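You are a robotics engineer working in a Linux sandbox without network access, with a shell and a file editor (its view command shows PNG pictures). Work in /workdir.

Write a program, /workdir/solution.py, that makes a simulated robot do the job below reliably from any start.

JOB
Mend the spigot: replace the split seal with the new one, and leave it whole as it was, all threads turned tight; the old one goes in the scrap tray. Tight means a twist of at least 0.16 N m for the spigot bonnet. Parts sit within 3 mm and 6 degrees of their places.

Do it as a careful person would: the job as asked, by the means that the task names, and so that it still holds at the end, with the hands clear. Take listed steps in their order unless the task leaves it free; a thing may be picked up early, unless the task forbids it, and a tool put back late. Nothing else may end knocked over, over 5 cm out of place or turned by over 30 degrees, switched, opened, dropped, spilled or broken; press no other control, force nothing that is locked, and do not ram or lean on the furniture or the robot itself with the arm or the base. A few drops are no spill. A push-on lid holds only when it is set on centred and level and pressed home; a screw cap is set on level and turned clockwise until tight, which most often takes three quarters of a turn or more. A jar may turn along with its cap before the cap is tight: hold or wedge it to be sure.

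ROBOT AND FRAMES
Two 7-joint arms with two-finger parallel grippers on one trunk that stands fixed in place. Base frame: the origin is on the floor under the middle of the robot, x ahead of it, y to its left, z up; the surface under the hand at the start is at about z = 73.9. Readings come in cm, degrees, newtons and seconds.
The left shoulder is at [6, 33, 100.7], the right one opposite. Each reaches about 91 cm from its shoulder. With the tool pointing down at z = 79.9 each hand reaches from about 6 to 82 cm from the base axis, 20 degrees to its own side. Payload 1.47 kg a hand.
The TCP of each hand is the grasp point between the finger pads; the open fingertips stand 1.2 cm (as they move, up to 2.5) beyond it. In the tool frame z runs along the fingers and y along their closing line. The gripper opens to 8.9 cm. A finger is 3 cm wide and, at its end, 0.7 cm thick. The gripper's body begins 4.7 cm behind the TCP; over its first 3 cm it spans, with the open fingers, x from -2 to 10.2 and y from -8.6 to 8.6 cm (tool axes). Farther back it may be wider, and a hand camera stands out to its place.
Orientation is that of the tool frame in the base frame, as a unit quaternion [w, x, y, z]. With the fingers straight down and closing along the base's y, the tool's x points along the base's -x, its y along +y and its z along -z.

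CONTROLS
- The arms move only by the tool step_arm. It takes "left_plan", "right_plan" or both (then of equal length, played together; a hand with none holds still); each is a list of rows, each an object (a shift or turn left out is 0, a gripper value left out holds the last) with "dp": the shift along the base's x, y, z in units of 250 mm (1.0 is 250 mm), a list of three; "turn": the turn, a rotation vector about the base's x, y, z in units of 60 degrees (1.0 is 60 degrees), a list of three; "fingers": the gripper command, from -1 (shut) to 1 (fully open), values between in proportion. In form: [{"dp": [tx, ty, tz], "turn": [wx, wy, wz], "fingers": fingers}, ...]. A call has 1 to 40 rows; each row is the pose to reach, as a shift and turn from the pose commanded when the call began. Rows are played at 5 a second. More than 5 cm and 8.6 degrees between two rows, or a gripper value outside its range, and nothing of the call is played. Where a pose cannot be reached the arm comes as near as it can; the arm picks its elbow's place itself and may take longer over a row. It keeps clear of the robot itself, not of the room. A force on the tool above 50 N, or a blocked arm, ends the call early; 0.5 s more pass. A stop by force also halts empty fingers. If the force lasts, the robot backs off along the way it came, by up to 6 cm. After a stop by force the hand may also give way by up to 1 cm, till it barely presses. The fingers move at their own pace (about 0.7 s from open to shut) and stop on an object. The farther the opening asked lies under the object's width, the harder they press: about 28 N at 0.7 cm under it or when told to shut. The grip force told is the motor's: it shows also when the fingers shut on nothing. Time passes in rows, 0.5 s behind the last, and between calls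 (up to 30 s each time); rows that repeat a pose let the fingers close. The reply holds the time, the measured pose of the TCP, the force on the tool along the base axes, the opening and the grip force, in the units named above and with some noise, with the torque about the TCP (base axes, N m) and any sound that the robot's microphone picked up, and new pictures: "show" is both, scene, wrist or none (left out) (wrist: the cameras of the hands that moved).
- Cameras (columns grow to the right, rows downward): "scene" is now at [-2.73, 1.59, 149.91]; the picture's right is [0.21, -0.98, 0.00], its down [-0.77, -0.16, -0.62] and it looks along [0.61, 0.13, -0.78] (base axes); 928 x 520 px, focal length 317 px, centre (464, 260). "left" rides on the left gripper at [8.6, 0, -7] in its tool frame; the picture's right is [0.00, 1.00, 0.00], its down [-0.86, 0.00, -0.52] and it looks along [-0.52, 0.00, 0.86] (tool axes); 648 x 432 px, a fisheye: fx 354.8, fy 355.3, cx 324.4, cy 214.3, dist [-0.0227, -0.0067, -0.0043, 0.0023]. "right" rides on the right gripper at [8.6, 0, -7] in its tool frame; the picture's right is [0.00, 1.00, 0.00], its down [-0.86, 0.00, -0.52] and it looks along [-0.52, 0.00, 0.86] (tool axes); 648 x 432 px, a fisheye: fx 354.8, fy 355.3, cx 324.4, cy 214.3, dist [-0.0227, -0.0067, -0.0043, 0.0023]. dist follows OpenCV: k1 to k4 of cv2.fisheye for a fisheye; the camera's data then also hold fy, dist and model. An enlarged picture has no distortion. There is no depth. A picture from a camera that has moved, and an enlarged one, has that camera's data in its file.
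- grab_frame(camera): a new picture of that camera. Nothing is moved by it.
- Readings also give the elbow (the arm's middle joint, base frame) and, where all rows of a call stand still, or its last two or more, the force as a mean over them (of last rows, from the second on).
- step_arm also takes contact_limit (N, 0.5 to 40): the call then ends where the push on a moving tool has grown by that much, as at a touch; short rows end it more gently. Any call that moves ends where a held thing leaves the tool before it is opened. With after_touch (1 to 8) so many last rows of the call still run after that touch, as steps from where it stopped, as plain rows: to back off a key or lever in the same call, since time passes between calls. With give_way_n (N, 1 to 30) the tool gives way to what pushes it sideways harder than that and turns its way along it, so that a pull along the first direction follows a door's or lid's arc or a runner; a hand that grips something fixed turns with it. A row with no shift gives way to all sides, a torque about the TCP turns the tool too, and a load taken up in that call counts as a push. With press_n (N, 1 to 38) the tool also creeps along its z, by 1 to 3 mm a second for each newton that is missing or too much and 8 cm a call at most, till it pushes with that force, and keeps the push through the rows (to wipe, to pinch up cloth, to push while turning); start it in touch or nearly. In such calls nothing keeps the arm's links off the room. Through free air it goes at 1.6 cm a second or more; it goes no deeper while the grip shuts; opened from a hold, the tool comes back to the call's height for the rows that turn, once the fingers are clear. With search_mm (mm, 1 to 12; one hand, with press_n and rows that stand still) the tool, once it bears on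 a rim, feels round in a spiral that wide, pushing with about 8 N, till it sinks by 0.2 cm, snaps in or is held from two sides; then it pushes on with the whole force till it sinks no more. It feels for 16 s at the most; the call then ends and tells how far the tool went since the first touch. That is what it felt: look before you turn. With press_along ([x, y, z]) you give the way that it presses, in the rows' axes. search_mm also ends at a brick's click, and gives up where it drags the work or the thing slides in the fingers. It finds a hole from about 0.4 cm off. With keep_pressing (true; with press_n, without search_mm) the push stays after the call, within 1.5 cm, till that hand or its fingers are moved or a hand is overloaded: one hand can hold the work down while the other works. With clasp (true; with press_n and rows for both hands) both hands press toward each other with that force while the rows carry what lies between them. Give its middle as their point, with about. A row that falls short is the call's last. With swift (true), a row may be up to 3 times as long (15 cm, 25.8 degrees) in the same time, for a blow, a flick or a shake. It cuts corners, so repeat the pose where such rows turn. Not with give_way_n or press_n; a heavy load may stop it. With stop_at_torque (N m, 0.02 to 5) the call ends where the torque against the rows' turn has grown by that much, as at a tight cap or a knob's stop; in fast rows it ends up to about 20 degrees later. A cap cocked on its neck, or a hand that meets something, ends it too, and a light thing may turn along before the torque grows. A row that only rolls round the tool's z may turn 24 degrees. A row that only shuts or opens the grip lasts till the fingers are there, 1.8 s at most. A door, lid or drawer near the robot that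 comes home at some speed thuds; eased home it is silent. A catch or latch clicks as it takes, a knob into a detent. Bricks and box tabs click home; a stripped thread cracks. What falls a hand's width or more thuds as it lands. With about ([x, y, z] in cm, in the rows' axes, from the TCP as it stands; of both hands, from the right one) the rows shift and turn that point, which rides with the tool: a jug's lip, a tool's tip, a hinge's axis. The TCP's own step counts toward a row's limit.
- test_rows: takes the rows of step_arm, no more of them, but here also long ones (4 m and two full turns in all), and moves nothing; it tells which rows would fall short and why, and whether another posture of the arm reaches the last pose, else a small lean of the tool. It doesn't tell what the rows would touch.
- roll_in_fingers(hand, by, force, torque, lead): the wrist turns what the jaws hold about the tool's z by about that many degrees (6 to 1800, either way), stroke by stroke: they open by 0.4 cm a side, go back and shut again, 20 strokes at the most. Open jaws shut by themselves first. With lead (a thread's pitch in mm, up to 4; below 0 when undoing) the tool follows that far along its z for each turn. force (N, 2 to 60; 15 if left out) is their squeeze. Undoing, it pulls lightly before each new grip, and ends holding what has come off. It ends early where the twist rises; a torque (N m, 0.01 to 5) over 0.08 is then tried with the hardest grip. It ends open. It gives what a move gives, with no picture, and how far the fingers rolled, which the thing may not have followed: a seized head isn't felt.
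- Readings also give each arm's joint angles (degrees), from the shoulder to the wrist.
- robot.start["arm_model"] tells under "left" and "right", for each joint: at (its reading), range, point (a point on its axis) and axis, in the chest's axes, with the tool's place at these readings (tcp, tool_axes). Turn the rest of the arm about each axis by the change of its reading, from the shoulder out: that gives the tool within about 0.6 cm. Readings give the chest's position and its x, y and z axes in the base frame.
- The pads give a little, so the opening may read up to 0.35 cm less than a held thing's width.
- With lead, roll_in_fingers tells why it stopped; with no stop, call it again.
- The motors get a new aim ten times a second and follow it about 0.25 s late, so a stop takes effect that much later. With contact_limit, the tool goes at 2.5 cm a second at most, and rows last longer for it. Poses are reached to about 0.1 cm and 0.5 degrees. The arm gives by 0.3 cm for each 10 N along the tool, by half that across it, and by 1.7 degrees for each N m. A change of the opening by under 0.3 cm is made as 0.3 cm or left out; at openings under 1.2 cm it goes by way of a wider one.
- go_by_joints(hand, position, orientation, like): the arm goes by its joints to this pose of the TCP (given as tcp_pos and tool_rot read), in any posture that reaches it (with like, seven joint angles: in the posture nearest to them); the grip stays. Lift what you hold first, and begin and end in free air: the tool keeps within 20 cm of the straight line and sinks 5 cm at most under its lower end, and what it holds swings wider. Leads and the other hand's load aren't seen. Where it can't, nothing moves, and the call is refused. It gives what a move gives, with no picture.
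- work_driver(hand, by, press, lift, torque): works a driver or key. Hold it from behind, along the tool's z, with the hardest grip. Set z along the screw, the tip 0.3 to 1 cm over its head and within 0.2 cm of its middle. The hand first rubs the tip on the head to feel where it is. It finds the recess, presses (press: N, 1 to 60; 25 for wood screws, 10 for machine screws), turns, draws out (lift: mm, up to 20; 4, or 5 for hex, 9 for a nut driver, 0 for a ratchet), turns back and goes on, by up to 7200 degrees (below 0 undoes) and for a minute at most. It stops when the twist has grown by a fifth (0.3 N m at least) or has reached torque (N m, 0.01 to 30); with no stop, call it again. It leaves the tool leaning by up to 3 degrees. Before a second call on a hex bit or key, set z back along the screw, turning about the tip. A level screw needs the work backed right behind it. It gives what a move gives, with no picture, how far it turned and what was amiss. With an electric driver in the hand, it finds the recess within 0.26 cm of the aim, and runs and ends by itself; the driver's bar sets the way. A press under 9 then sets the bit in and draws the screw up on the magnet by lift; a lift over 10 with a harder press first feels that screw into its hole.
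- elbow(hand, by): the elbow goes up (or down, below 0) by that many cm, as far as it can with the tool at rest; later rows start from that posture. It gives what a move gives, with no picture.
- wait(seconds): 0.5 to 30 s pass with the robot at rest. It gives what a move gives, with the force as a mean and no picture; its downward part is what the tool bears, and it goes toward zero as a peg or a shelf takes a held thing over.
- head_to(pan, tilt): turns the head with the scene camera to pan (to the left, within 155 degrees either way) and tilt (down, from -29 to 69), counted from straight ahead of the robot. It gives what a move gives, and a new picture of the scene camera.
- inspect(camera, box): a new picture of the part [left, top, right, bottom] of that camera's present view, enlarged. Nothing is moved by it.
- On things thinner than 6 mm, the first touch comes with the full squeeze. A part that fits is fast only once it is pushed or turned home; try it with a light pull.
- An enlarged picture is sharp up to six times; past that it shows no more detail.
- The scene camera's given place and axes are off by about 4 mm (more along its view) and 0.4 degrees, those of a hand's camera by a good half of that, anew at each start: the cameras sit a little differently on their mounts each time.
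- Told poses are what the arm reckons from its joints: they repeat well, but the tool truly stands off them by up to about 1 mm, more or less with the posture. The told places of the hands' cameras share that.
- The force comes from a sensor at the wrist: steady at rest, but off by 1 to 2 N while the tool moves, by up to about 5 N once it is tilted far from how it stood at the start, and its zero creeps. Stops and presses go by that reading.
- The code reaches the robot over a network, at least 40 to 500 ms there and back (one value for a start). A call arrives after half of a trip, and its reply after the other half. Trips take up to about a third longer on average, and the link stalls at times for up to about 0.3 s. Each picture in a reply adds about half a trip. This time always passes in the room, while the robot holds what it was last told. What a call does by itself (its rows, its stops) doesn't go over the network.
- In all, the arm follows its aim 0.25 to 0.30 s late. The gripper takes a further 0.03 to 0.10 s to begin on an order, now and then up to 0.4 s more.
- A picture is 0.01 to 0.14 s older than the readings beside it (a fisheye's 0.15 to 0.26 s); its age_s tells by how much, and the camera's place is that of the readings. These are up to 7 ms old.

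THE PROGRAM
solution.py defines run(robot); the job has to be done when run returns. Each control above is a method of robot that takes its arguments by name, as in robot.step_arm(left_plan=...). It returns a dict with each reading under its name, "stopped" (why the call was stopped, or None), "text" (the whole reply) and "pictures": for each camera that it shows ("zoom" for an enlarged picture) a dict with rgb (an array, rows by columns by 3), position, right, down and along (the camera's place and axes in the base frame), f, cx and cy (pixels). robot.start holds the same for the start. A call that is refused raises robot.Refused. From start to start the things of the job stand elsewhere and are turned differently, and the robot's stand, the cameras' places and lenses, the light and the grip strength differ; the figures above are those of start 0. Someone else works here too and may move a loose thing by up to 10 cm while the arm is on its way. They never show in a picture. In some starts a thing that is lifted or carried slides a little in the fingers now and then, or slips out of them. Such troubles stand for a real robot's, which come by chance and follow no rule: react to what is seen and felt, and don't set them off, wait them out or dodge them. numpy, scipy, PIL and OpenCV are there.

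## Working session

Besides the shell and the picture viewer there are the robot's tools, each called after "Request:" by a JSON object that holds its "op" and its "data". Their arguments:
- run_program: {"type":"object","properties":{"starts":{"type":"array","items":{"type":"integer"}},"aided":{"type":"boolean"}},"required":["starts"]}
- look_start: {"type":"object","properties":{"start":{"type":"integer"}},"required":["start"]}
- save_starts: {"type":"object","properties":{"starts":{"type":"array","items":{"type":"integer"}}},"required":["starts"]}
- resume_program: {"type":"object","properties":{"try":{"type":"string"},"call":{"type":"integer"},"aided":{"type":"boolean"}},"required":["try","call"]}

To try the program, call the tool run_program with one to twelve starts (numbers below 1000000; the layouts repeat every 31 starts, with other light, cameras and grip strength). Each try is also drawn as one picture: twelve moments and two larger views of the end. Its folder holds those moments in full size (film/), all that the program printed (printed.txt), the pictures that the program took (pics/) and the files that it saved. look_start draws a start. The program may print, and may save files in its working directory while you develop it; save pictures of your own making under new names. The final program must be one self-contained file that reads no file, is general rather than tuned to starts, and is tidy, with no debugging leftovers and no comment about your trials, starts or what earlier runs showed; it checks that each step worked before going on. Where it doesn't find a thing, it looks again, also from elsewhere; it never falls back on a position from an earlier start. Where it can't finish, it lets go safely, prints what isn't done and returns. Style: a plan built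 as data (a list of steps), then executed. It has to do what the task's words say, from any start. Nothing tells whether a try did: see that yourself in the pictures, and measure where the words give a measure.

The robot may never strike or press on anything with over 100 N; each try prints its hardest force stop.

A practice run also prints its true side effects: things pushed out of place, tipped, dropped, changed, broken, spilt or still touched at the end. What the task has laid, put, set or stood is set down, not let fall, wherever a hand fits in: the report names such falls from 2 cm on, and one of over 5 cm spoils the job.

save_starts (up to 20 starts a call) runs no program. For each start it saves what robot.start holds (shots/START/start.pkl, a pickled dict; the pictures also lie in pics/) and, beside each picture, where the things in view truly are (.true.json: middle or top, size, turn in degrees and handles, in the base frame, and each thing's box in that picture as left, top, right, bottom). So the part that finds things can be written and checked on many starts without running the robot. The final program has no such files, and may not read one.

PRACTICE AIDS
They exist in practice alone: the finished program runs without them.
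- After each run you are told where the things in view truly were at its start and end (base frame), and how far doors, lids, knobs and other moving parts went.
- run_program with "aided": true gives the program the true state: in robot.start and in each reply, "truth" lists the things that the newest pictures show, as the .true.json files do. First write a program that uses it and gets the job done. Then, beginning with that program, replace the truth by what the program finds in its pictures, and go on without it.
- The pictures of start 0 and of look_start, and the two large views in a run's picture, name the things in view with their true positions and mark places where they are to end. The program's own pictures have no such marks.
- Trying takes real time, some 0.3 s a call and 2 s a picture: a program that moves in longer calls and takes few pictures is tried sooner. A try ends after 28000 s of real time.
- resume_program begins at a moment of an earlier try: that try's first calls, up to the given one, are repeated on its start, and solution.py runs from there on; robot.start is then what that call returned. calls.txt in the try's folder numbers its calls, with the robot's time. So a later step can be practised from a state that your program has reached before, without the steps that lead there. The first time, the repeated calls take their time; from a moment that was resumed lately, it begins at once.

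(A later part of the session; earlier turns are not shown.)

```bash
cd /workdir; sed -n 460,900p dev/sol.py
```

```text
        """Places with bare table all round, each with the room that it has."""
        taken = ~self.bare | self.in_tray(self.cells, 1) | self.on_plate(self.cells, 1)
        for part, pose in self.loose.items():
            taken |= apart(self.cells, pose.at(part.length / 2)) < 3
        room = ndimage.distance_transform_edt(~taken)[::2, ::2]
        return zip(self.cells[::2, ::2][room > 4.5], room[room > 4.5])

    def recognise(self, view, part, near):
        """The pose in which a close picture shows a loose part, or None."""
        found = [pair for sighting in sightings(view, part, TABLE) if apart(sighting.place, near) < 14
                 for pair in self.resting_fits(view, part, sighting)]
        perched = self.on_spigot(view, part) if apart(near, self.spigot) < 14 else None
        return likeliest(found, 0.55 if perched else 0.38) or perched

    def resting_fits(self, view, part, sighting):
        """The ways in which the part could rest where it is sighted, each with its score."""
        droop = np.radians(part.droop)
        lying = heading(np.arange(0, 360, 15.0)) * np.cos(droop) - np.sin(droop) * UP
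        middle = (part.paint + part.length) / 2
        for axis in (UP, -UP, *lying):
            lift = -part.surface(Pose(-middle * axis, axis))[..., 2].min()
            centre = view.hit(sighting.ray, self.floor(view.hit(sighting.ray, TABLE + lift)) + lift)
            guess = Pose(centre - middle * axis, axis)
            pose, sharpness = view.fit(part, guess, 0.5 * np.eye(3)[:2], [9 * UP] if guess.lying else [], centre)
            yield pose, sharpness * view.overlap(part, pose, sighting.patch)

    def on_spigot(self, view, part):
        """The pose in which a picture shows the part upright on the spigot, or None."""
        found, coloured = [], view.mask(part.colour)
        for raised in np.arange(0, 6.5, 0.8):
            guess = self.seated(part, raised)
            showing = self.showing(part, guess)
            pose, sharpness = view.fit(showing, guess, [0.5 * UP, 0.4 * view.axes[0]])
            drawn = view.silhouette(showing, pose)
            found.append((pose, sharpness * (drawn & coloured).sum() / max(drawn.sum(), 1)))
        return likeliest(found, 0.5)


# ---------------------------------------------------------------- a hand

@dataclass
class Load:
    """A part in a hand. Its poses are in the tool's frame."""
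    part: Part
    pose: Pose
    width: float
    lean: float         # of the hand that took it
    seen: Pose = None   # as the hand's camera measured it at the same moment


class Hand:
    """An arm with its gripper and its camera."""

    def __init__(self, robot, side):
        self.robot, self.side, self.reply = robot, side, robot.start
        model = robot.start['arm_model'][side]
        self.shoulder = np.add(robot.start['chest position'], model['point'][0])
        self.swing_sense = np.sign(model['axis'][0][2])
        self.roll_sense = -np.sign(np.dot(model['axis'][6], model['tool_axes'][2]))
        self.mount = np.zeros(6)    # error of the camera's place and turn, in its own axes
        self.idle = np.zeros(3)     # what the force sensor reads in free air
        self.load = None
        outward = np.sign(self.shoulder[1]) * heading(90.0)
        self.rest = np.array([*self.shoulder[:2], TABLE + 32]) + 42 * heading(0.0) + 12 * outward

    def read(self, name):
        return np.array(self.reply[f'{self.side}_{name}'], float)

    @property
    def opening(self):
        return float(self.read('opening'))

    @property
    def force(self):
        return self.read('force') - self.idle

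    @property
    def rotation(self):
        return Rotation.from_quat(np.roll(self.read('tool_rot'), -1))

    @property
    def stance(self):
        """The measured pose; its yaw is counted the way that the wrist is wound."""
        tcp, (_, closing, along) = self.read('tcp_pos'), self.rotation.as_matrix().T
        wound = self.bearing(tcp) + 180 + self.roll_sense * self.read('joint angles')[6]
        yaw = wound + wrapped(angle_of(closing) - 90 - wound)
        return Stance(tcp, yaw, np.degrees(np.arctan2(-along @ heading(yaw), -along[2])))

    def bearing(self, point):
        return angle_of(point - self.shoulder)

    def unwound(self, stance):
        """The same stance, with the yaw that the wrist can reach without passing its stop."""
        bearing = self.bearing(stance.tcp)
        return replace(stance, yaw=bearing + (stance.yaw - bearing) % 360)

    def wrist(self, stance):
        along = stance.rotation.apply(UP)
        inward = -heading(self.bearing(stance.tcp))
        return stance.tcp - 24.7 * along + 7.6 * unit(inward - (inward @ along) * along)

    def outward(self, stance):
        """How far the fingers point away from the shoulder; far out, the wrist would tip over."""
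        return stance.rotation.apply(UP) @ heading(self.bearing(stance.tcp))

    def reaches(self, stance):
        return (22 < np.linalg.norm(self.wrist(stance) - self.shoulder) < WRIST_REACH
                and abs(wrapped(stance.yaw - self.bearing(stance.tcp))) > 25 and self.outward(stance) < 0.6)

    def clearance(self, stance, opening, obstacles):
        """The least gap that gripper, camera and forearm leave to the obstacles and the table."""
        half, axes = opening / 2, stance.rotation.as_matrix()
        boxes = np.array([[(-1.5, half, -2), (1.5, half + 1.2, FINGER_TIP)],
                          [(-1.6, half, -3.5), (1.6, half + 3, -1)],
                          [(-2.2, 0, -8), (2.2, 5.7 + 0.65 * half, -3.5)],
                          [(-3.7, 0, -19), (3.7, 5.3, -8)],
                          [(3.7, 0, -12), (10.7, 1.8, -6.3)]])
        local = (obstacles - stance.tcp) @ axes
        local[:, 1] = abs(local[:, 1])
        gap = np.maximum(boxes[:, None, 0] - local, local - boxes[:, None, 1]).max(axis=2).min(initial=9)
        lowest = stance.tcp[2] + (boxes[2:] * axes[2]).min(axis=1).sum(axis=1).min()
        wrist = self.wrist(stance)
        arm = wrist + np.outer([0, 0.15, 0.3], self.shoulder + 15 * UP - wrist)
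        arm_gap = np.linalg.norm(obstacles - arm[:, None], axis=2).min(initial=99) - 6.5
        return min(gap, arm_gap, lowest - TABLE, wrist[2] - 6.5 - TABLE)

    def look(self):
        """Come to rest and take a picture."""
        self.take(self.robot.wait(seconds=0.5))
        return View(self.robot.grab_frame(camera=self.side)['pictures'][self.side], self)

    def take(self, reply):
        """Keep the reply's readings; returns why its call was stopped, or an empty string."""
        self.reply, stopped = reply, reply['stopped'] or ''
        if self.load and (self.opening < 0.5 or 'left the tool' in stopped):
            raise Slipped(f'the {self.load.part.name} slipped out of the fingers')
        return stopped

    def play(self, rows, **options):
        return self.take(self.robot.step_arm(**{f'{self.side}_plan': rows}, **options))

    def move(self, *goals, pace=3.0, **options):
        """Go straight from stance to stance, at so many cm a row; returns why it was stopped, if it was."""
        path = [self.stance]
        for goal in goals:
            start = path[-1]
            goal = replace(goal, yaw=start.yaw + wrapped(goal.yaw - start.yaw))
            turn = abs(goal.yaw - start.yaw) + abs(goal.lean - start.lean)
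            count = int(np.ceil(max(1, np.linalg.norm(goal.tcp - start.tcp) / pace, turn / 7.5)))
            path += [start.toward(goal, (i + 1) / count) for i in range(count)]
        tcp, rotation = path[0].tcp, self.rotation
        for first in range(1, len(path), 23):
            leg = path[first:first + 23]
            rows = [{'dp': ((stance.tcp - tcp) / 25).tolist(),
                     'turn': ((stance.rotation * rotation.inv()).as_rotvec(degrees=True) / 60).tolist()}
                    for stance in leg]
            stopped = self.play(rows + rows[-1:], **options)
            if stopped:
                return stopped
            tcp, rotation = leg[-1].tcp, leg[-1].rotation
        return ''

    def misses(self, goal):
        """How far the hand is off the stance; five degrees count as a cm."""
        turn = np.degrees((goal.rotation * self.rotation.inv()).magnitude())
        return max(np.linalg.norm(goal.tcp - self.stance.tcp), turn / 5)

    def settle(self, goal, within=0.16):
        """In free air, make good what is left of the way to the stance."""
        for _ in range(4):
            if self.misses(goal) > within:
                self.move(goal)

    def nudge(self, by):
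        """Shift the aim by so much, whatever the hand bears on."""
        count = int(np.linalg.norm(by) / 3) + 1
        return self.play([{'dp': (by / 25 * min(row / count, 1)).tolist()} for row in range(1, count + 3)])

    def open_to(self, opening):
        self.play([{'fingers': float(np.clip(2 * opening / FULL_OPENING - 1, -1, 1))}] * 3)

    def tare(self):
        self.idle = self.read('force')

    def ease(self):
        """Give way till the hand bears on nothing."""
        for _ in range(8):
            if np.linalg.norm(self.force) < 3:
                return
            self.nudge(self.force * [0.02, 0.02, 0.04])

    def fit_load(self, view, guess, span=1.0):
        """The held part's pose in the tool's frame as the picture shows it, and how sharply."""
        stance = self.stance
        x, y, z = stance.rotation.as_matrix().T
        pose, sharpness = view.fit(self.load.part, stance.from_tool(guess), [0.6 * span * x, span * z],
                                   [14 * span * y], stance.tcp + 1.2 * z)
        return stance.to_tool(pose), sharpness

    def follow_slide(self):
        """Correct the held part's pose if it has slid in the fingers."""
        load, view = self.load, self.look()
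        _, unmoved = self.fit_load(view, load.seen, span=0.05)
        seen, sharpness = self.fit_load(view, load.seen)
        if sharpness < 0.45 or abs(self.opening - load.width) > 0.35:
            load.seen = None
            raise Setback(f'the {load.part.name} has slid too far in the fingers')
        if sharpness > unmoved + 0.08:
            load.pose = Pose(load.pose.base + seen.base - load.seen.base,
                             unit(load.pose.axis + seen.axis - load.seen.axis))
            load.seen = seen

    def release(self):
        self.load = None
        self.open_to(self.opening + 2.2)

    def roll(self, by, **options):
        """Turn the bonnet along its thread; returns why that ended, if it did."""
        return self.take(self.robot.roll_in_fingers(hand=self.side, by=by, lead=3 if by > 0 else -3, **options))

    def raise_elbow(self):
        """Bring the elbow back up if it has swung aside."""
        stance = self.stance
        swing = self.swing_sense * self.read('joint angles')[0] - self.bearing(stance.tcp)
        if abs(swing) > 35 and abs(stance.lean) < 5:
            self.take(self.robot.elbow(hand=self.side, by=15))

    def untangle(self):
        """Rise to the resting place, and there take the plain posture: elbow up, wrist unwound."""
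        self.nudge(10 * UP)
        self.nudge(self.rest - self.stance.tcp)
        bearing = self.bearing(self.rest)
        orientation = np.roll(Stance(self.rest, bearing + 180).rotation.as_quat(), 1)
        self.take(self.robot.go_by_joints(hand=self.side, position=self.rest.tolist(), orientation=orientation.tolist(),
                                          like=[float(self.swing_sense * bearing), 0, 0, 100, 0, 85, 0]))


# ---------------------------------------------------------------- choosing grips and places

@dataclass(frozen=True)
class Choice:
    """A way to take or to set down a part."""
    cost: float
    hand: Hand
    stance: Stance
    width: float
    lift: float = 4.5   # from how far above the hand comes down

    @property
    def opening(self):
        return min(max(self.width + 2.6, 4.5), FULL_OPENING)

    @property
    def hover(self):
        return self.stance.shifted(self.lift * UP)


def cheapest(choices, obstacles):
    """The choice in reach that costs least, where a narrow clearance costs more; or None."""
    best, least = None, np.inf
    for choice in sorted(choices, key=lambda choice: choice.cost):
        if choice.cost >= least:
            break
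        if choice.hand.reaches(choice.stance) and choice.hand.reaches(choice.hover):
            gap = min(choice.hand.clearance(choice.stance.toward(choice.hover, share), choice.opening, obstacles)
                      for share in (0, 0.3, 0.6, 1))
            cost = choice.cost + 2 * max(2 - gap, 0) ** 2 + 5 * max(choice.hand.outward(choice.stance) - 0.25, 0)
            if gap > -0.3 and cost < least:
                best, least = choice, cost
    return best


def grips(part, pose, floor):
    """The ways to take a part: (stance, width, whether it is the upright grip)."""
    if pose.upright:
        for yaw in np.arange(0, 360, 15.0):
            yield Stance(pose.base + part.hold * UP, yaw), part.width, True
    if pose.lying:
        ways = [(angle_of(pose.axis) + turn, part.length if turn % 180 else 2 * part.radius)
                for turn in (0, 90, 180, 270)]
    else:
        ways = [(yaw, 2 * part.radius) for yaw in np.arange(0, 360, 30.0)]
    for (yaw, width), lean in product(ways, (-28, 0, 20, 35, 50, 62)):
        stance = Stance(pose.at(part.length / 2 if width == part.length else part.waist), yaw, lean)
        stance = stance.shifted(-1.2 * stance.rotation.apply(UP))
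        if lean or not pose.upright:
            yield stance.level_at(max(stance.tcp[2], floor + 0.3 + stance.overhang)), width, False


def resting_lean(held, lean):
    """The lean at which a hand that took a part at this lean had best set it down: upright if it can."""
    if abs(held.axis[1]) < 0.5:
        upright = np.degrees(np.arctan2(held.axis[0], -held.axis[2]))
        for candidate in (upright, wrapped(upright - 90), wrapped(upright + 90)):
            if -38 < candidate < 74:
                return float(np.clip(candidate, -30, 66))
    return lean


# ---------------------------------------------------------------- the job

class Job:
    """The steps of the job, and the handling that they share."""

    def __init__(self, robot):
        self.robot = robot
        self.hands = [Hand(robot, side) for side in ('left', 'right')]
        self.main = self.hands[0]   # the hand that works at the spigot
        self.bench = Bench()
        self.attempt = 0

    # -- getting about

    def look(self, hand=None):
        view = hand.look() if hand else View(self.robot.grab_frame(camera='scene')['pictures']['scene'])
        self.bench.notice(view)
        return view

    def passes(self, hand, stance, obstacles):
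        """Do the hand and its load keep well off everything in this stance?"""
        if hand.load:
            points = hand.load.part.surface(stance.from_tool(hand.load.pose)).reshape(-1, 3)
            middle = points.mean(axis=0)
            under = obstacles[apart(obstacles, middle) < apart(points, middle).max() + 2]
            if points[:, 2].min() < under[:, 2].max(initial=TABLE + 2.5) + 1.7:
                return False
        return stance.tcp[2] > TABLE + 6.5 and hand.clearance(stance, hand.opening, obstacles) > 2

    def cross(self, hand, goal):
        """Go to the stance over whatever is in the way. A load is kept low, to fall little if it slips."""
        start, goal = hand.stance, hand.unwound(goal)
        if abs(goal.yaw - start.yaw) > 30 and max(start.lean, goal.lean) > 25:
            self.cross(hand, replace(start, lean=min(start.lean, 0)))
            self.cross(hand, replace(goal, lean=min(goal.lean, 0)))
            start = hand.stance
        pace, path = 2.0 if hand.load else 3.5, []
        way = max(apart(start.tcp, goal.tcp) / pace, (abs(goal.yaw - start.yaw) + abs(goal.lean - start.lean)) / 7.5)
        if way > 0.4:
            obstacles, levels = self.bench.obstacles(), []
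            line = [start.toward(goal, share) for share in np.linspace(0, 1, int(way) + 2)]
            for stance in line:
                z = min(start.tcp[2], goal.tcp[2]) if hand.load else stance.tcp[2]
                while z < TABLE + 32 and not self.passes(hand, stance.level_at(z), obstacles):
                    z += 0.7
                levels.append(z)
            path = [stance.level_at(z) for stance, z in zip(line, ndimage.maximum_filter1d(levels, 3))]
            path = [path[0], *path, path[-1]]
        if hand.misses(goal) > 0.16 and hand.move(*path, goal, pace=pace):
            raise Setback(f'the {hand.side} hand met something on its way')

    def withdraw(self, hand):
        """Take the hand to its own side, out of the way."""
        if apart(hand.stance.tcp, hand.rest) > 3:
            stance = hand.stance
            self.cross(hand, Stance(hand.rest, stance.yaw + hand.bearing(hand.rest) - hand.bearing(stance.tcp)))

    def travel(self, hand, goal, opening=None):
        """Bring the hand to the stance, and check that it got there."""
        for other in self.hands:
            if other is not hand:
                self.withdraw(other)
        if opening and abs(hand.opening - opening) > 0.3:
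            hand.open_to(opening)
        if not hand.load:
            hand.raise_elbow()
        self.cross(hand, goal)
        hand.settle(goal)
        if hand.misses(goal) > 0.5:
            hand.untangle()
            self.cross(hand, goal)
            hand.settle(goal)
        if hand.misses(goal) > 0.5:
            raise Setback(f'the {hand.side} hand cannot get to where it has to')

    def views_around(self, point):
        """Pictures from ever more places, for as long as they are asked for."""
        yield self.look()
        for ahead, left in ((0, 0), (-8, 22), (-8, -22), (-20, 0), (-8, -42), (-8, 42)):
            place = np.array([point[0] + ahead, point[1] + left, TABLE + 27])
            hand = min(self.hands, key=lambda hand: apart(hand.shoulder, place) - 12 * (hand is self.main))
            distance, bearing = apart(place, hand.shoulder), hand.bearing(place)
            place += (np.clip(distance, 46, 58) - distance) * heading(bearing)
            for turn in (45, 135, 225, 315):
                self.travel(hand, Stance(place, bearing + turn), FULL_OPENING)
                yield self.look(hand)
            self.withdraw(hand)
            pan, tilt = angle_of(place), np.degrees(np.arctan2(75, np.hypot(*place[:2])))
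            self.robot.head_to(pan=float(pan), tilt=float(tilt))
            yield self.look()

    # -- finding, taking and setting down loose parts

    def choose_grip(self, part, pose, yaw):
        """The grip that does most to bring the part to where it is needed next."""
        choices, perched = [], self.bench.perched(pose)
        for stance, width, plain in grips(part, pose, self.bench.floor(pose.base)):
            held = stance.to_tool(pose)
            after = replace(stance, lean=resting_lean(held, stance.lean)).from_tool(held)
            for hand in self.hands:
                cost = abs(wrapped(stance.yaw - yaw)) / 120 + abs(stance.lean) / 25 + 3 * (width == part.length)
                cost += (hand is not self.main) + 1.5 * (not plain)
                if part is OLD_SEAL:
                    cost += 0.5 * max(apart(hand.shoulder, self.bench.tray.base) - 75, 0)
                elif not (plain and hand is self.main) and after.axis[2] < pose.axis[2] + 0.5:
                    cost += 6
                if plain or not perched:
                    choices.append(Choice(cost, hand, stance, width, max(6.5, TABLE + 12 - stance.tcp[2])))
        return cheapest(choices, self.bench.obstacles(without=part))

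    def guesses(self, part):
        """Where a loose part may be: first where it was last, then wherever a picture shows its like."""
        last = self.bench.loose[part]
        yield last
        if apart(last.base, self.bench.spigot) < 8:
            yield self.bench.seated(part, 3)
        for view in self.views_around(last.base):
            for place in sorted(self.bench.places_of(view, part), key=lambda place: apart(place, last.base)):
                if apart(place, last.base) < 45:
                    yield Pose(place, UP)

    def recognise(self, hand, part, near):
        """The pose of a loose part as the hand sees it from where it is, or None."""
        pose = self.bench.recognise(self.look(hand), part, near)
        if pose:
            self.bench.loose[part] = pose
        return pose

    def locate(self, part):
        """Find a loose part, and return its pose as seen from close by."""
        last, tried = self.bench.loose[part].base, []
        for hand in self.hands:
            if apart(hand.stance.tcp, last) < 5 and self.recognise(hand, part, last):
                return self.bench.loose[part]
        for guess in self.guesses(part):
            looks = sum(np.linalg.norm(guess.base - place) < 4 for place in tried)
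            tried.append(guess.base)
            grip = looks < 3 and self.choose_grip(part, guess, WORK_YAW + 110 * (looks + self.attempt // 2))
            if grip:
                self.travel(grip.hand, grip.hover, grip.opening)
                if self.recognise(grip.hand, part, guess.base):
                    return self.bench.loose[part]
```

```bash
cd /workdir; sed -n 900,1400p dev/sol.py
```

```text
                    return self.bench.loose[part]
        raise Missing(f'the {part.name} is nowhere to be seen')

    def close_on(self, hand, part, pose, grip):
        """From above the part, go down round it and shut the fingers; check that they hold it."""
        above = hand.stance
        hand.tare()
        hand.move(grip.stance, pace=0.8, contact_limit=6)
        if hand.misses(grip.stance) < 0.6:
            now, sharpness = hand.look().fit(self.bench.showing(part, pose), pose, 0.7 * np.eye(3)[:2])
            if sharpness > 0.4 and apart(now.base, pose.base) < 0.45:
                hand.open_to(0)
                if -0.45 < hand.opening - grip.width < 0.3:
                    held = hand.stance.to_tool(pose)
                    held = Pose(held.base - [0, held.at(part.waist)[1], 0], held.axis)
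                    hand.load = Load(part, held, hand.opening, grip.stance.lean)
                    return
                hand.open_to(grip.opening)
        hand.move(above)
        raise Setback(f'the {part.name} was not where the fingers went')

    def pick(self, part):
        """Take a loose part in the best grip that it offers; returns the hand that holds it."""
        pose = self.locate(part)
        for _ in range(4):
            grip = self.choose_grip(part, pose, WORK_YAW + 110 * (self.attempt // 2))
            if grip is None:
                raise Setback(f'no hand can get at the {part.name}')
            self.travel(grip.hand, grip.hover, grip.opening)
            before, pose = pose, self.recognise(grip.hand, part, pose.base)
            if pose is None:
                raise Setback(f'the {part.name} is no longer where it was')
            if np.linalg.norm(pose.base - before.base) < 0.6 and pose.axis @ before.axis > 0.99:
                break
        else:
            raise Setback(f'the {part.name} does not keep still')
        hand = grip.hand
        grip = replace(grip, stance=grip.stance.shifted(pose.at(part.waist) - before.at(part.waist)))
        hand.settle(grip.hover)
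        self.close_on(hand, part, pose, grip)
        del self.bench.loose[part]
        if self.bench.perched(pose):
            self.pull_off(hand)
        else:
            hand.load.seen, _ = hand.fit_load(hand.look(), hand.load.pose)
        return hand

    def placing(self, hand, spot, yaw, lean):
        """The stance in which the held part, or else a finger, just touches down at the spot."""
        part, stance = hand.load.part, Stance(np.zeros(3), yaw, lean)
        pose = stance.from_tool(hand.load.pose)
        below = max(-part.surface(pose)[..., 2].min(), stance.overhang)
        return stance.shifted(spot - pose.at(1.2)).level_at(self.bench.floor(spot) + below)

    def choose_spot(self, hand, toward):
        """A bare spot nearby for the held part, where the main hand can take it again."""
        now, lean, choices = hand.stance, resting_lean(hand.load.pose, hand.load.lean), []
        spots = sorted(((apart(spot, now.tcp) / 6 + apart(spot, toward) / 10 + 0.6 * max(6.5 - room, 0), spot)
                        for spot, room in self.bench.free_spots()
                        if 47 < apart(spot, self.main.shoulder) < 63 and apart(spot, hand.shoulder) < 66),
                       key=lambda pair: pair[0])
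        for (cost, spot), turn in product(spots[:60], np.arange(0, 360, 30.0)):
            stance = hand.unwound(self.placing(hand, spot, now.yaw + turn, lean))
            pointing = stance.from_tool(hand.load.pose).axis @ heading(self.main.bearing(spot))
            choices.append(Choice(cost + abs(stance.yaw - now.yaw) / 60 + 4 * abs(pointing), hand, stance, hand.opening))
        return cheapest(choices, self.bench.obstacles())

    def choose_tray_stance(self, hand):
        """A way to set the held part down in the middle of the tray, or None."""
        now, lean, choices = hand.stance, resting_lean(hand.load.pose, hand.load.lean), []
        for turn, tilt in product(np.arange(0, 360, 15.0), (0, 12, 20, 27, 34)):
            stance = hand.unwound(self.placing(hand, self.bench.tray.base, now.yaw + turn, lean + tilt))
            choices.append(Choice(tilt / 10 + abs(stance.yaw - now.yaw) / 120, hand, stance, hand.opening))
        return cheapest(choices, self.bench.obstacles())

    def set_down(self, hand, choose):
        """Carry the held part to the place chosen, look again, lower it till it touches and let it go."""
        for looks in range(4):
            choice = choose()
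            if choice is None:
                return False
            arrived = looks and hand.misses(choice.hover) < 2.5
            self.travel(hand, choice.hover)
            if arrived:
                break
            self.look(hand)
        touched = (hand.move(choice.stance.shifted(1.2 * UP), pace=0.8, contact_limit=4)
                   or hand.move(choice.stance.shifted(-1.0 * UP), pace=0.2, contact_limit=3))
        if not touched or hand.stance.tcp[2] > choice.stance.tcp[2] + 1.8:
            hand.move(choice.hover)
            raise Setback(f'the {hand.load.part.name} did not touch down where it should')
        self.let_go(hand, 7)
        return True

    def let_go(self, hand, rise):
        self.bench.loose[hand.load.part] = hand.stance.from_tool(hand.load.pose)
        hand.release()
        hand.move(hand.stance.shifted(rise * UP), pace=1.5)

    def put_by(self, hand, toward):
        if not self.set_down(hand, lambda: self.choose_spot(hand, toward)):
            raise Setback(f'there is no room to set the {hand.load.part.name} down')

    def holder(self):
        return next((hand for hand in self.hands if hand.load), None)

    def fetch(self, part):
        """Get the part upright into the main hand; stand it up or bring it nearer first if need be."""
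        for _ in range(6):
            hand = self.holder() or self.pick(part)
            load = hand.load
            if hand is self.main and load.seen and load.lean == 0 and load.pose.axis[2] < -0.97:
                return hand
            self.put_by(hand, self.bench.middle)
        raise Setback(f'the {part.name} cannot be brought upright')

    def after_slip(self):
        """Let the fallen part come to rest, and note where to look for it."""
        hand = self.holder()
        part, hand.load = hand.load.part, None
        self.bench.loose[part] = Pose(np.array([*hand.stance.tcp[:2], TABLE]), UP)
        hand.open_to(FULL_OPENING / 2 + part.radius)
        self.robot.wait(seconds=1.5)

    # -- at the spigot

    def over_spigot(self, height, yaw=WORK_YAW):
        return Stance(self.bench.spigot + height * UP, yaw)

    def gauge(self, part):
        """Look at a part on the spigot, from other sides too if need be; returns its pose or None."""
        found = None
        for yaw in WORK_YAW + np.array([0, 75, 150]):
            stance = self.over_spigot(part.seat + part.length + 3.5, yaw)
            self.travel(self.main, stance, max(part.width + 2.6, 4.5))
            found = self.bench.on_spigot(self.look(self.main), part) or found
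            if self.bench.is_seated(part, found):
                break
        return found

    def pull_off(self, hand):
        """Draw the held part straight up till it is loose."""
        loose_at = hand.stance.tcp[2] + 1.7
        for _ in range(15):
            if hand.force[2] < -42:
                break
            hand.nudge(0.5 * UP + hand.force * [0.015, 0.015, 0])
            if hand.stance.tcp[2] > loose_at and hand.force[2] > -4:
                return
        hand.ease()
        raise Setback(f'the {hand.load.part.name} does not come off')

    def aligned(self, hand, height):
        """The stance that has the held part upright on the spigot's axis, its base at this height."""
        stance = Stance(np.zeros(3), WORK_YAW, resting_lean(hand.load.pose, 0))
        return stance.shifted(self.bench.spigot + height * UP - stance.from_tool(hand.load.pose).base)

    def lower_on(self, part, first, last):
        """Fetch the part and lower it over what begins at the first height, down to the last."""
        hand = self.fetch(part)
        self.travel(hand, self.aligned(hand, first + 1.8))
        hand.follow_slide()
        hand.tare()
        hand.settle(self.aligned(hand, first + 1), within=0.1)
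        goal = self.aligned(hand, last)
        hand.move(goal.shifted(-0.6 * UP), pace=0.3, contact_limit=4)
        if hand.stance.tcp[2] > goal.tcp[2] + 0.35:
            hand.play([{}] * 5, press_n=9, search_mm=5)
        if hand.stance.tcp[2] > goal.tcp[2] + 0.35:
            hand.ease()
            hand.load.seen = None
            raise Setback(f'the {part.name} does not go on')
        return hand

    def push_home(self, hand, z):
        """Push straight down till the TCP is at this level and stops, or the force is at its limit."""
        for _ in range(30):
            before, force = hand.stance.tcp[2], hand.force
            if force[2] > HARDEST_PUSH - 2:
                break
            if hand.nudge(force * [0.015, 0.015, 0] - min(0.4, (HARDEST_PUSH - force[2]) / 20) * UP):
                break
            if before - 0.05 < hand.stance.tcp[2] < z + 0.15 and force[2] > 15:
                break
        hand.ease()

    def count_as_fitted(self, part):
        del self.bench.loose[part]
        self.bench.fitted.append(part)

    # -- the steps

    def survey(self):
        """Find the spigot, the tray and the new seal."""
        bench, views = self.bench, [View(picture) for picture in self.robot.start['pictures'].values()]
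        for view in views:
            bench.notice(view)
        for view in self.views_around(55 * heading(0.0)):
            views.append(view)
            bonnet = bench.find_upright(views, CLOSED, TABLE + CLOSED.seat)
            seal = bench.find_upright(views, NEW_SEAL, TABLE)
            if bonnet and seal and bench.tray:
                bench.spigot = np.array([*bonnet.base[:2], TABLE])
                bench.loose[NEW_SEAL] = seal
                self.main = min(self.hands, key=lambda hand: apart(hand.shoulder, 0.9 * bench.spigot + 0.1 * bench.middle))
                return
        raise Missing('the spigot, the tray and the new seal are not all to be seen')

    def measure(self):
        """Look at the bonnet from all sides: that fixes the spigot's axis and the camera's mount."""
        bench, hand = self.bench, self.main
        bearing, high = hand.bearing(bench.spigot), CLOSED.seat + CLOSED.length + 4
        self.travel(hand, self.over_spigot(high + 2, bearing + 45).shifted(-5 * heading(bearing)), FULL_OPENING)
        bonnet = bench.find_upright([self.look(hand)], CLOSED, TABLE + CLOSED.seat)
        if bonnet is None:
            raise Setback('the bonnet is not seen from close by')
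        bench.spigot = np.array([*bonnet.base[:2], TABLE])

        stances = [self.over_spigot(high, bearing + turn) for turn in (45, 135, 225, 315)]
        rows, sides, pipe = [np.diag([0, 0, 4, 4, 4, 4, 4, 4])], [np.zeros(8)], 0
        around = heading(np.arange(0, 360, 5.0))
        for stance in stances + [self.over_spigot(high - 5.5)]:
            self.travel(hand, stance)
            view = self.look(hand)
            pose, sharpness = view.fit(CLOSED, bench.seated(CLOSED), view.axes * [[0.9], [0.9], [1.2]])
            if sharpness < 0.5:
                raise Setback('the bonnet does not show clearly')
            lever = view.axes @ (pose.at(4.0) - view.origin)
            weight = np.array([30, 30, 8])
            rows.append(np.c_[view.axes[:, :2], -np.eye(3), np.radians(np.cross(np.eye(3), lever))] * weight[:, None])
            sides.append(view.axes @ (pose.base - bench.seated(CLOSED).base) * weight)
            ring = bench.spigot + 5 * UP + np.array([3.3, 4.2])[:, None, None] * around
            pipe = np.maximum(pipe, view.sample(view.light, view.project(ring)).mean(axis=0))
        errors = np.linalg.lstsq(np.vstack(rows), np.concatenate(sides), rcond=None)[0]
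        bench.spigot = bench.spigot + [*errors[:2], 0]
        bench.pipe = unit((pipe.max() - pipe) ** 4 @ around)
        hand.mount = hand.mount + errors[2:]

    def back_off_thread(self, hand):
        """Unscrew the bonnet that is between the fingers, and lift it off."""
        for call in range(6):
            if 'come off' in hand.roll(-1800, force=30 if call < 3 else 55):
                break
        else:
            hand.open_to(FULL_OPENING)
            raise Setback('the bonnet does not come off its thread')
        hand.load = Load(BONNET, Pose(BONNET.hold * UP, -UP), hand.opening, 0)
        self.bench.fitted = [part for part in self.bench.fitted if part is not BONNET]
        self.bench.loose.pop(BONNET, None)

    def grip_fitted(self, part):
        pose = self.gauge(part)
        if pose is None:
            raise Setback(f'the {part.name} is not seen on the spigot')
        grip = Choice(0, self.main, self.over_spigot(pose.base[2] - TABLE + part.hold), part.width)
        self.travel(self.main, grip.stance.level_at(self.main.stance.tcp[2]))
        self.close_on(self.main, part, Pose(grip.stance.tcp - part.hold * UP, UP), grip)

    def unscrew(self):
        if BONNET in self.bench.fitted:
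            self.grip_fitted(BONNET)
            self.main.load = None
            self.back_off_thread(self.main)

    def draw_out(self, part):
        if part in self.bench.fitted:
            self.grip_fitted(part)
            self.bench.fitted.remove(part)
        if self.main.load:
            self.pull_off(self.main)

    def set_aside(self, part):
        for _ in range(3):
            if self.holder():
                self.put_by(self.holder(), self.bench.middle)
            if not self.bench.perched(self.locate(part)):
                return
            self.pick(part)
        raise Setback(f'the {part.name} is still on the spigot')

    def scrap(self, part):
        for _ in range(4):
            hand = self.holder()
            if hand and not self.set_down(hand, lambda: self.choose_tray_stance(hand)):
                self.put_by(hand, self.bench.tray.base)
            pose = self.locate(part)
            if self.bench.in_tray(pose.at(part.length / 2), -1) and pose.base[2] < TABLE + 5:
                return
            self.pick(part)
        raise Setback(f'the {part.name} is not in the tray')

    def fit_seal(self, part):
        hand = self.lower_on(part, NECK, NECK - 0.6)
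        self.push_home(hand, self.aligned(hand, part.seat).tcp[2])
        self.let_go(hand, 2.2)
        for _ in range(3):
            pose = self.gauge(part)
            if self.bench.is_seated(part, pose):
                return self.count_as_fitted(part)
            if pose is None or pose.base[2] > TABLE + NECK - 0.3:
                break
            self.travel(hand, self.over_spigot(NECK + part.length + FINGER_TIP + 1))
            hand.open_to(0)
            hand.tare()
            home = self.over_spigot(part.seat + part.length + FINGER_TIP)
            hand.move(home, pace=0.3, contact_limit=4)
            self.push_home(hand, home.tcp[2])
            hand.move(hand.stance.shifted(2 * UP))
        raise Setback(f'the {part.name} is not home in its seat')

    def fit_stem(self, part):
        hand = self.lower_on(part, NEW_SEAL.seat + NEW_SEAL.length, part.seat)
        hand.ease()
        self.let_go(hand, 5)
        if not self.bench.is_seated(part, self.gauge(part)):
            raise Setback(f'the {part.name} does not stand in its place')
        self.count_as_fitted(part)

    def screw_on(self):
        hand = self.lower_on(BONNET, STEM.seat + STEM.length, NECK - 0.2)
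        hand.load = None
        self.bench.loose[BONNET] = self.bench.seated(BONNET, 1)
        tight = any('torque asked' in hand.roll(1800, force=30, torque=TIGHTEN_TO) for _ in range(4))
        pose = self.gauge(BONNET)
        if tight and self.bench.is_seated(BONNET, pose):
            return self.count_as_fitted(BONNET)
        if pose and pose.base[2] < TABLE + NECK - 0.35:
            self.grip_fitted(BONNET)
            hand.load = None
            self.back_off_thread(hand)
        raise Setback('the bonnet did not run down its thread')

    def prove_tight(self):
        """Twist the bonnet once more by hand, and read what it bears."""
        hand = self.main
        self.grip_fitted(BONNET)
        hand.load = None
        idle, borne = hand.read('ft_torque')[2], 0
        for _ in range(20):
            hand.play([{'turn': [0, 0, -1 / 60]}] * 3)
            borne = hand.read('ft_torque')[2] - idle
            if borne > 0.8 * TIGHTEN_TO:
                break
        hand.release()
        if borne < 1.25 * TIGHT:
            hand.roll(720, force=40, torque=TIGHTEN_TO)
            raise Setback('the bonnet was not tight yet')

    def stand_clear(self):
        hand = self.holder()
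        if hand:
            self.put_by(hand, self.bench.middle)
        for hand in self.hands:
            self.withdraw(hand)

    def carry_out(self, action, *arguments):
        """Do a step, again after each setback; returns why it could not be done, or None."""
        trouble = None
        for self.attempt in range(ATTEMPTS):
            try:
                action(self, *arguments)
                return None
            except Missing as error:
                return str(error)
            except (Setback, self.robot.Refused) as error:
                trouble = str(error)
                print(f'Setback: {trouble}.')
                if isinstance(error, Slipped):
                    self.after_slip()
        return trouble


@dataclass(frozen=True)
class Step:
    words: str
    action: callable
    arguments: tuple = ()
    needed: bool = True     # whether the later steps depend on it


PLAN = [
    Step('find the spigot, the tray and the new seal', Job.survey),
    Step('measure the spigot', Job.measure),
    Step('unscrew the bonnet', Job.unscrew),
    Step('set the bonnet aside', Job.set_aside, (BONNET,)),
    Step('lift the stem out', Job.draw_out, (STEM,)),
    Step('set the stem aside', Job.set_aside, (STEM,)),
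    Step('pull the split seal out', Job.draw_out, (OLD_SEAL,)),
    Step('put the split seal in the scrap tray', Job.scrap, (OLD_SEAL,), needed=False),
    Step('push the new seal home', Job.fit_seal, (NEW_SEAL,)),
    Step('put the stem back', Job.fit_stem, (STEM,)),
    Step('screw the bonnet on', Job.screw_on),
    Step('check that the bonnet is tight', Job.prove_tight),
]


def run(robot):
    job, undone = Job(robot), []
    for number, step in enumerate(PLAN):
        trouble = job.carry_out(step.action, *step.arguments)
        if trouble:
            undone.append(f'{step.words} ({trouble})')
            if step.needed:
                undone += [later.words for later in PLAN[number + 1:]]
                break
    trouble = job.carry_out(Job.stand_clear)
    if trouble:
        undone.append(f'clear the hands ({trouble})')
    print('Not done: ' + '; '.join(undone) + '.' if undone else 'The spigot is mended.')
```

```bash
cd /workdir; cat dev/harness.py; cat dev/mis1.py; cat dev/mk.sh; cat dev/ov.py; cat dev/rc.py dev/sm.py dev/lg.py dev/ed.py; ls runs | tail -30
```

```text
# ======================= dev harness =======================
import pickle, time, traceback, functools
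np.set_printoptions(precision=2, suppress=True, linewidth=220)
_LOG = open('log.txt', 'w')
_depth = [0]
def log(*a): print('  ' * _depth[0] + ' '.join(str(x) for x in a), file=_LOG, flush=True)
TRUE = {'bonnet': 'spigot bonnet', 'stem': 'spigot stem', 'new seal': 'new seal', 'split seal': 'split seal'}
class Logged:
    def __init__(s, robot):
        s._r = robot; s.start = robot.start; s.Refused = robot.Refused; s.n = 0; s.T = {}; s.pics = []; s.job = None; s.last = robot.start; s.note(robot.start)
    def note(s, r):
        for t in r.get('truth') or []: s.T[t['name']] = t
    def __getattr__(s, name):
        def call(**kw):
            try: r = getattr(s._r, name)(**kw)
            except s._r.Refused as e:
                log('REFUSED', name, e); raise
            s.n += 1; s.note(r)
            if 'left_tcp_pos' in r: s.last = r
            side = 'right' if 'right_plan' in kw or kw.get('hand') == 'right' or kw.get('camera') == 'right' else 'left'
            q = s.last; w, x, y, z = q[side + '_tool_rot']; M = Rotation.from_quat([x, y, z, w]).as_matrix()
            yaw = angle_of(M[:, 1]) - 90; lean = np.degrees(np.arctan2(-M[:, 2] @ heading(yaw), -M[2, 2]))
            opts = {k: v for k, v in kw.items() if not k.endswith('plan') and k != 'hand'}
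            extra = {k: (v[:110] if isinstance(v, str) else v) for k, v in r.items() if not k.startswith(('left', 'right', 'chest', 'head', 'clock', 'text', 'pictures', 'truth')) and v}
            if name == 'wait' and kw['seconds'] < 1: pass
            elif name == 'grab_frame': log('#%d look %s' % (s.n, kw['camera']))
            else: log('#%d %s %s t=%.0f p=%s y=%.0f l=%.0f F=%s T=%.2f o=%.2f j=%s' % (s.n, name[:4], side[0], q['clock'], q[side + '_tcp_pos'], yaw % 360, lean, q[side + '_force'], q[side + '_ft_torque'][2], q[side + '_opening'], [round(a) for a in q[side + '_joint angles']]), opts or '', extra or '')
            for c, p in (r.get('pictures') or {}).items():
                e = dict(p); e['rgb'] = cv2.imencode('.png', p['rgb'])[1]
                h = [h for h in s.job.hands if h.side == side][0]
                s.pics.append(dict(n=s.n, cam=c, pic=e, pos=np.array(q[side + '_tcp_pos']), quat=q[side + '_tool_rot'], opening=q[side + '_opening'], truth=r.get('truth'),
                                   held=h.load and h.load.part.name, tag=s.tag, mount=h.mount, spigot=s.job.bench.spigot))
            return r
        return call
    tag = ''
def _show(v):
    if isinstance(v, Pose): return 'P(%s %s)' % (v.base, v.axis)
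    if isinstance(v, Part): return v.name
    if isinstance(v, Hand): return v.side
    if isinstance(v, Stance): return 'S(%s y%.0f l%.0f)' % (v.tcp, v.yaw, v.lean)
    if isinstance(v, Choice): return 'C(%.1f %s %s w%.1f)' % (v.cost, v.hand.side, _show(v.stance), v.width)
    if isinstance(v, (tuple, list)): return '(' + ', '.join(_show(x) for x in v) + ')'
    if isinstance(v, (float, np.floating)): return '%.2f' % v
    if isinstance(v, View) or callable(v): return '.'
    return str(v)
_G = [None]
def _trace(cls, name, head=True):
    f = getattr(cls, name)
    @functools.wraps(f)
    def g(self, *a, **k):
        if head: log('>', name, *[_show(x) for x in a]); _depth[0] += 1; _G[0].tag = name
        t = time.process_time()
        try: r = f(self, *a, **k)
        except Exception as e:
            if head: _depth[0] -= 1
            if not getattr(e, 'logged', 0):
                log('!!', name, type(e).__name__, e); e.logged = 1
                if not isinstance(e, (Setback, Missing, _G[0].Refused)): log(traceback.format_exc()); print('BUG', traceback.format_exc()[-600:])
            raise
        if head: _depth[0] -= 1
        if r is not None or not head:
            part = next((x for x in a if isinstance(x, Part)), None) or next((x.load.part for x in (self, *a) if isinstance(x, Hand) and x.load), None)
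            tr = part and _G[0].T.get(TRUE.get(part.name)); txt = ''
            pose = r if isinstance(r, Pose) else r[0] if isinstance(r, tuple) and isinstance(r[0], Pose) else None
            if tr and pose:
                if name == 'fit_load': pose = self.stance.from_tool(pose)
                txt = 'err %s tilt %s' % (pose.at(part.length / 2) - tr['centre'], tr['tilt'])
            log('=', name, '' if head else _show(part) if part else '', _show(r), txt, '(%.1fs)' % (time.process_time() - t) if not head else '')
        return r
    setattr(cls, name, g)
    return f, g
_lk = likeliest
def likeliest(found, least):
    found = list(found); r = _lk(found, least)
    if found:
        sc = sorted(found, key=lambda p: -p[1]); other = [p[1] for p in sc if p[0].axis @ sc[0][0].axis < 0.8 or np.linalg.norm(p[0].base - sc[0][0].base) > 1]
        log('score %.2f next %.2f least %.2f' % (sc[0][1], max(other, default=0), least))
    return r
_swap = {}
for _n in HEAD:
    if hasattr(Job, _n): _f, _g = _trace(Job, _n); _swap[_f] = _g
for _c, _n in TAIL:
    if hasattr(_c, _n): _trace(_c, _n, False)
PLAN = [replace(s, action=_swap.get(s.action, s.action)) for s in PLAN]
_init = Job.__init__
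def _init2(self, robot): _init(self, robot); _G[0].job = self
Job.__init__ = _init2
_run = run
def run(robot):
    _G[0] = g = Logged(robot)
    if 'mischief' in globals(): mischief(g)
    try: _run(g)
    finally:
        b = g.job.bench
        log('END', g.n, 'calls; spigot', b.spigot, 'pipe', b.pipe, 'mount', g.job.main.mount, 'tray', b.tray and _show(b.tray))
        for k in TRUE.values():
            if k in g.T: log(k, g.T[k]['centre'], g.T[k]['tilt'])
        print('calls', g.n, 'time %.0f' % g.last['clock'], 'cpu %.0f' % time.process_time())
        pickle.dump(g.pics, open('pics.pkl', 'wb'))


# ======================= dev mischief: drop the parts on purpose =======================
MODE = 'low'
def mischief(g):
    seed = int(abs(g.start['left_tcp_pos'][0]) * 100 + abs(g.start['right_tcp_pos'][1]) * 1e4) + SALT
    rng = np.random.default_rng(seed)
    plan = {p.name: int(rng.integers(0, 2)) if p in (BONNET, STEM) else 0 for p in (BONNET, STEM, OLD_SEAL, NEW_SEAL)}
    flip = {p: rng.random() < 0.3 for p in plan}
    travel = Job.travel
    def t(self, hand, goal, opening=None):
        if hand.load and hand.load.part.name in plan and hand.load.lean == 0:
            name = hand.load.part.name
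            if plan[name] == (1 if BONNET not in self.bench.fitted and NEW_SEAL in self.bench.fitted else 0):
                del plan[name]
                for _ in range(300):
                    r, a = rng.uniform(*RANGE), rng.uniform(0, 360)
                    spot = self.bench.spigot + r * heading(a)
                    if rng.random() < 0.15: spot = self.bench.tray.base + rng.uniform(-4, 4, 3) * [1, 1, 0]
                    st = self.placing(hand, spot, rng.uniform(0, 360), rng.choice(LEANS)).shifted(rng.uniform(*DROP) * UP)
                    o = self.bench.obstacles()
                    if hand.reaches(st) and hand.reaches(st.shifted(7 * UP)) and hand.outward(st) < 0.3 and spot[0] > self.bench.spigot[0] - 14 and min(hand.clearance(st.shifted(k * UP), 6, o) for k in (0, 2, 4)) > 1 \
                            and apart(st.from_tool(hand.load.pose).at(2), self.bench.spigot) > 5.5: break
                else: return travel(self, hand, goal, opening)
                log('MISCHIEF drop', name, _show(st), 'r %.0f a %.0f' % (r, a), 'flip' if flip[name] else '')
                self.cross(hand, st.shifted(4 * UP)); hand.move(st, pace=1, contact_limit=4)
                load, hand.load = hand.load, None
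                hand.open_to(hand.opening + 2.5); hand.move(hand.stance.shifted(7 * UP)); hand.load = load
                raise Slipped('dropped on purpose')
        return travel(self, hand, goal, opening)
    Job.travel = t
    rec = Bench.recognise
    def r(self, view, part, near):
        pose = rec(self, view, part, near)
        if pose and flip[part.name] and part is BONNET:
            if pose.lying: return Pose(pose.at(part.length), -pose.axis)
            if pose.axis[2] < -0.9: flip[part.name] = False
        return pose
    Bench.recognise = r
SALT, RANGE, DROP, LEANS = 0, (5, 18), (0.5, 3), (55, 65, 70)
#!/bin/bash
# builds solution.py from sol.py + harness (+ optional mischief file)
cd /workdir
{ cat dev/sol.py; cat <<'X'

HEAD = ['survey','measure','unscrew','set_aside','draw_out','scrap','fit_seal','fit_stem','screw_on','prove_tight','stand_clear','locate','pick','close_on','set_down','fetch','pull_off','lower_on','push_home','gauge','after_slip','withdraw_','grip_fitted','back_off_thread']
TAIL = [(Job,'choose_grip'),(Job,'choose_spot'),(Job,'choose_tray_stance'),(Hand,'fit_load'),(Bench,'recognise'),(Bench,'on_spigot')]
X
cat dev/harness.py; [ -n "$1" ] && cat "$1"; } > solution.py
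python -c "import ast;ast.parse(open('solution.py').read())" && echo built
import sys; sys.path.insert(0,'/workdir/dev')
from sol import *; from pk import loadpics, sheet
np.set_printoptions(precision=2,suppress=True,linewidth=200)
TRUE = {'bonnet': 'spigot bonnet', 'stem': 'spigot stem', 'new seal': 'new seal', 'split seal': 'split seal'}
PARTS={p.name:p for p in (BONNET,STEM,NEW_SEAL,OLD_SEAL)}
class H:
    def __init__(s,e):
        s.mount=e.get('mount',np.zeros(6)); s.opening=e['opening']
        _,c,a=Rotation.from_quat(np.roll(e['quat'],-1)).as_matrix().T; yaw=angle_of(c)-90
        s.stance=Stance(np.array(e['pos'],float),yaw,np.degrees(np.arctan2(-a@heading(yaw),-a[2])))
def view(e): return View(e['pic'],H(e) if e['cam']!='scene' else None)
def draw(e,v,part,pose,R=90,txt='',at=None):
    im=e['pic']['rgb'][:,:,::-1].copy(); K=3
    c=v.project(pose.at(part.length/2) if at is None else at); x0,y0=int(c[0]-R),int(c[1]-R)
    M=np.float32([[K,0,-K*x0+1],[0,K,-K*y0+1]]); big=cv2.warpAffine(im,M,(2*R*K,2*R*K),flags=cv2.INTER_CUBIC)
    for p in v.patches(part.colour): cv2.polylines(big,[((p-[x0,y0])*K+1).astype(np.int32)],True,(0,255,255),1)
    if pose is not None:
        for q in v.project(v.edges(part,pose)[0]): cv2.circle(big,tuple(((q-[x0,y0])*K+1).round().astype(int).tolist()),2,(0,255,0),-1)
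    if e['cam']!='scene': big=big[::-1,::-1].copy()
    cv2.putText(big,'%d %s'%(e['n'],txt),(5,25),0,0.8,(255,0,255),2); return big
# rc.py RUN FROM TO: recognitions, grips and setbacks only
import sys,re
L=open('/workdir/runs/%s/log.txt'%sys.argv[1]).read().split('\n'); a,b=int(sys.argv[2]),int(sys.argv[3]); n=0; sc=''
for l in L:
    l=re.sub(r'  +',' ',l.strip()).replace('[ ','[').replace(' ]',']'); m=re.match(r'#(\d+)',l)
    if m: n=int(m.group(1))
    if l.startswith('score'): sc=l[6:10]+'/'+l[16:20]
    if not a<=n<=b: continue
    l=re.sub(r' \(\d\.\ds\)','',l)
    if l.startswith('= recognise'): print(n,'rec',sc,l.split(' P(')[-1][:100] if 'P(' in l else 'None')
    elif l.startswith('> close_on'): print(n,'close',l[l.index('C('):])
    elif l.startswith(('!!','MISCH','REFUSED')): print(n,l[:100])
    elif l.startswith('= choose_spot') and 's' in sys.argv[4:]: print(n,'spot',l[l.index('C(') if 'C(' in l else -4:])
    elif 'go_b' in l: print(n,'untangle')
# compact summary of the logs of a run
import sys,re,glob,numpy as np
for d in sorted(glob.glob('/workdir/runs/%s_start*'%sys.argv[1]),key=lambda d:int(d.split('start')[-1])):
    L=open(d+'/log.txt').read().split('\n'); n='0'; out=[]; sp=[]; errs=[]; F=0; ml=[]; T=[]; el=0
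    for l in L:
        l=l.strip(); m=re.match(r'#(\d+)',l)
        if m:
            n=m.group(1); f=re.search(r'F=\[([^\]]*)\] T=(\S+)',l)
            if f: F=max(F,np.linalg.norm(eval(f.group(1)))); T.append(float(f.group(2)))
            if ' elbo ' in l: el+=1
            if 'go_b' in l or 'search_mm' in l or 'head' in l[:12]: out.append(l[:14]+('search' if 'search_mm' in l else ''))
        if l.startswith(('!!','REFUSED','MISCHIEF')): out.append('#%s %s'%(n,l[:110]))
        m=re.match(r'= gauge.*\), (\S+)\)',l)
        m=re.match(r'score (\S+) next (\S+) least (\S+)',l)
        if m and (0.3<float(m.group(1))<float(m.group(3))+0.08 or float(m.group(1))>0.38 and float(m.group(1))-float(m.group(2))<0.07): sp.append('#%s:%s/%s'%(n,m.group(1)[1:],m.group(2)[1:]))
        m=re.match(r'= fit_load.*\), (\S+)\)',l)
        if m: ml.append(float(m.group(1)))
        m=re.match(r'= (recognise|gauge).*err \[(.*?)\]',l)
        if m: errs.append(np.array(m.group(2).split(),float))
        if l.startswith('END'): end=l
    e=np.abs(errs).max(axis=0) if errs else ''
    print(d.split('/')[-1],end.split(';')[0][4:],'pipe',end.split('pipe')[1].split(']')[0],'] Fmax %.0f Tmax %.2f'%(F,max(T)),'err',e,'spig',' '.join(sp[:14]),'load min %.2f'%min(ml,default=0),'elbows',el)
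    for o in out[:int(sys.argv[2]) if len(sys.argv)>2 else 8]: print('     ',o)
# lg.py RUN FROM TO: part of a log, shortened
import sys,re
L=open('/workdir/runs/%s/log.txt'%sys.argv[1]).read().split('\n'); a,b=int(sys.argv[2]),int(sys.argv[3]); n=0; fl=sys.argv[4] if len(sys.argv)>4 else ''
for l in L:
    m=re.match(r'\s*#(\d+)',l)
    if m: n=int(m.group(1))
    if a<=n<=b:
        if 'q' in fl and m and 'stopped' not in l: continue
        if 'j' not in fl: l=re.sub(r' j=\[[^]]*\]','',l)
        l=re.sub(r' t=\d+','',l.strip()).replace('step l ','').replace(', ',' ').replace('l=-0','l=0').replace("{'stopped': 'stopped in row",'STOP').replace("'contact_limit': ",'cl')
        l=re.sub(r'\(left hand\): the force on the tool changed by as much.*','touch',l); l=re.sub(r'  +',' ',l); l=re.sub(r' \(\d\.\ds\)','',l)
        print(l[:170])
p='/workdir/dev/sol.py'; S=[open(p).read()]
def rep(a,b):
    assert S[0].count(a)==1,(S[0].count(a),a)
    S[0]=S[0].replace(a,b)
def between(a,b,new):
    s=S[0]; assert s.count(a)==1,(s.count(a),a)
    i=s.index(a); j=s.index(b,i+1); S[0]=s[:i]+new+s[j:]
def save(): open(p,'w').write(S[0])
013_start8
013_start9
014_start8
015_start5
016_start0
016_start1
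016_start10
016_start13
016_start15
016_start18
016_start2
016_start21
016_start3
016_start4
016_start7
016_start8
017_start11
017_start12
017_start13
017_start14
017_start15
017_start6
017_start7
017_start9
018_start16
018_start17
018_start19
018_start20
018_start22
018_start23
```

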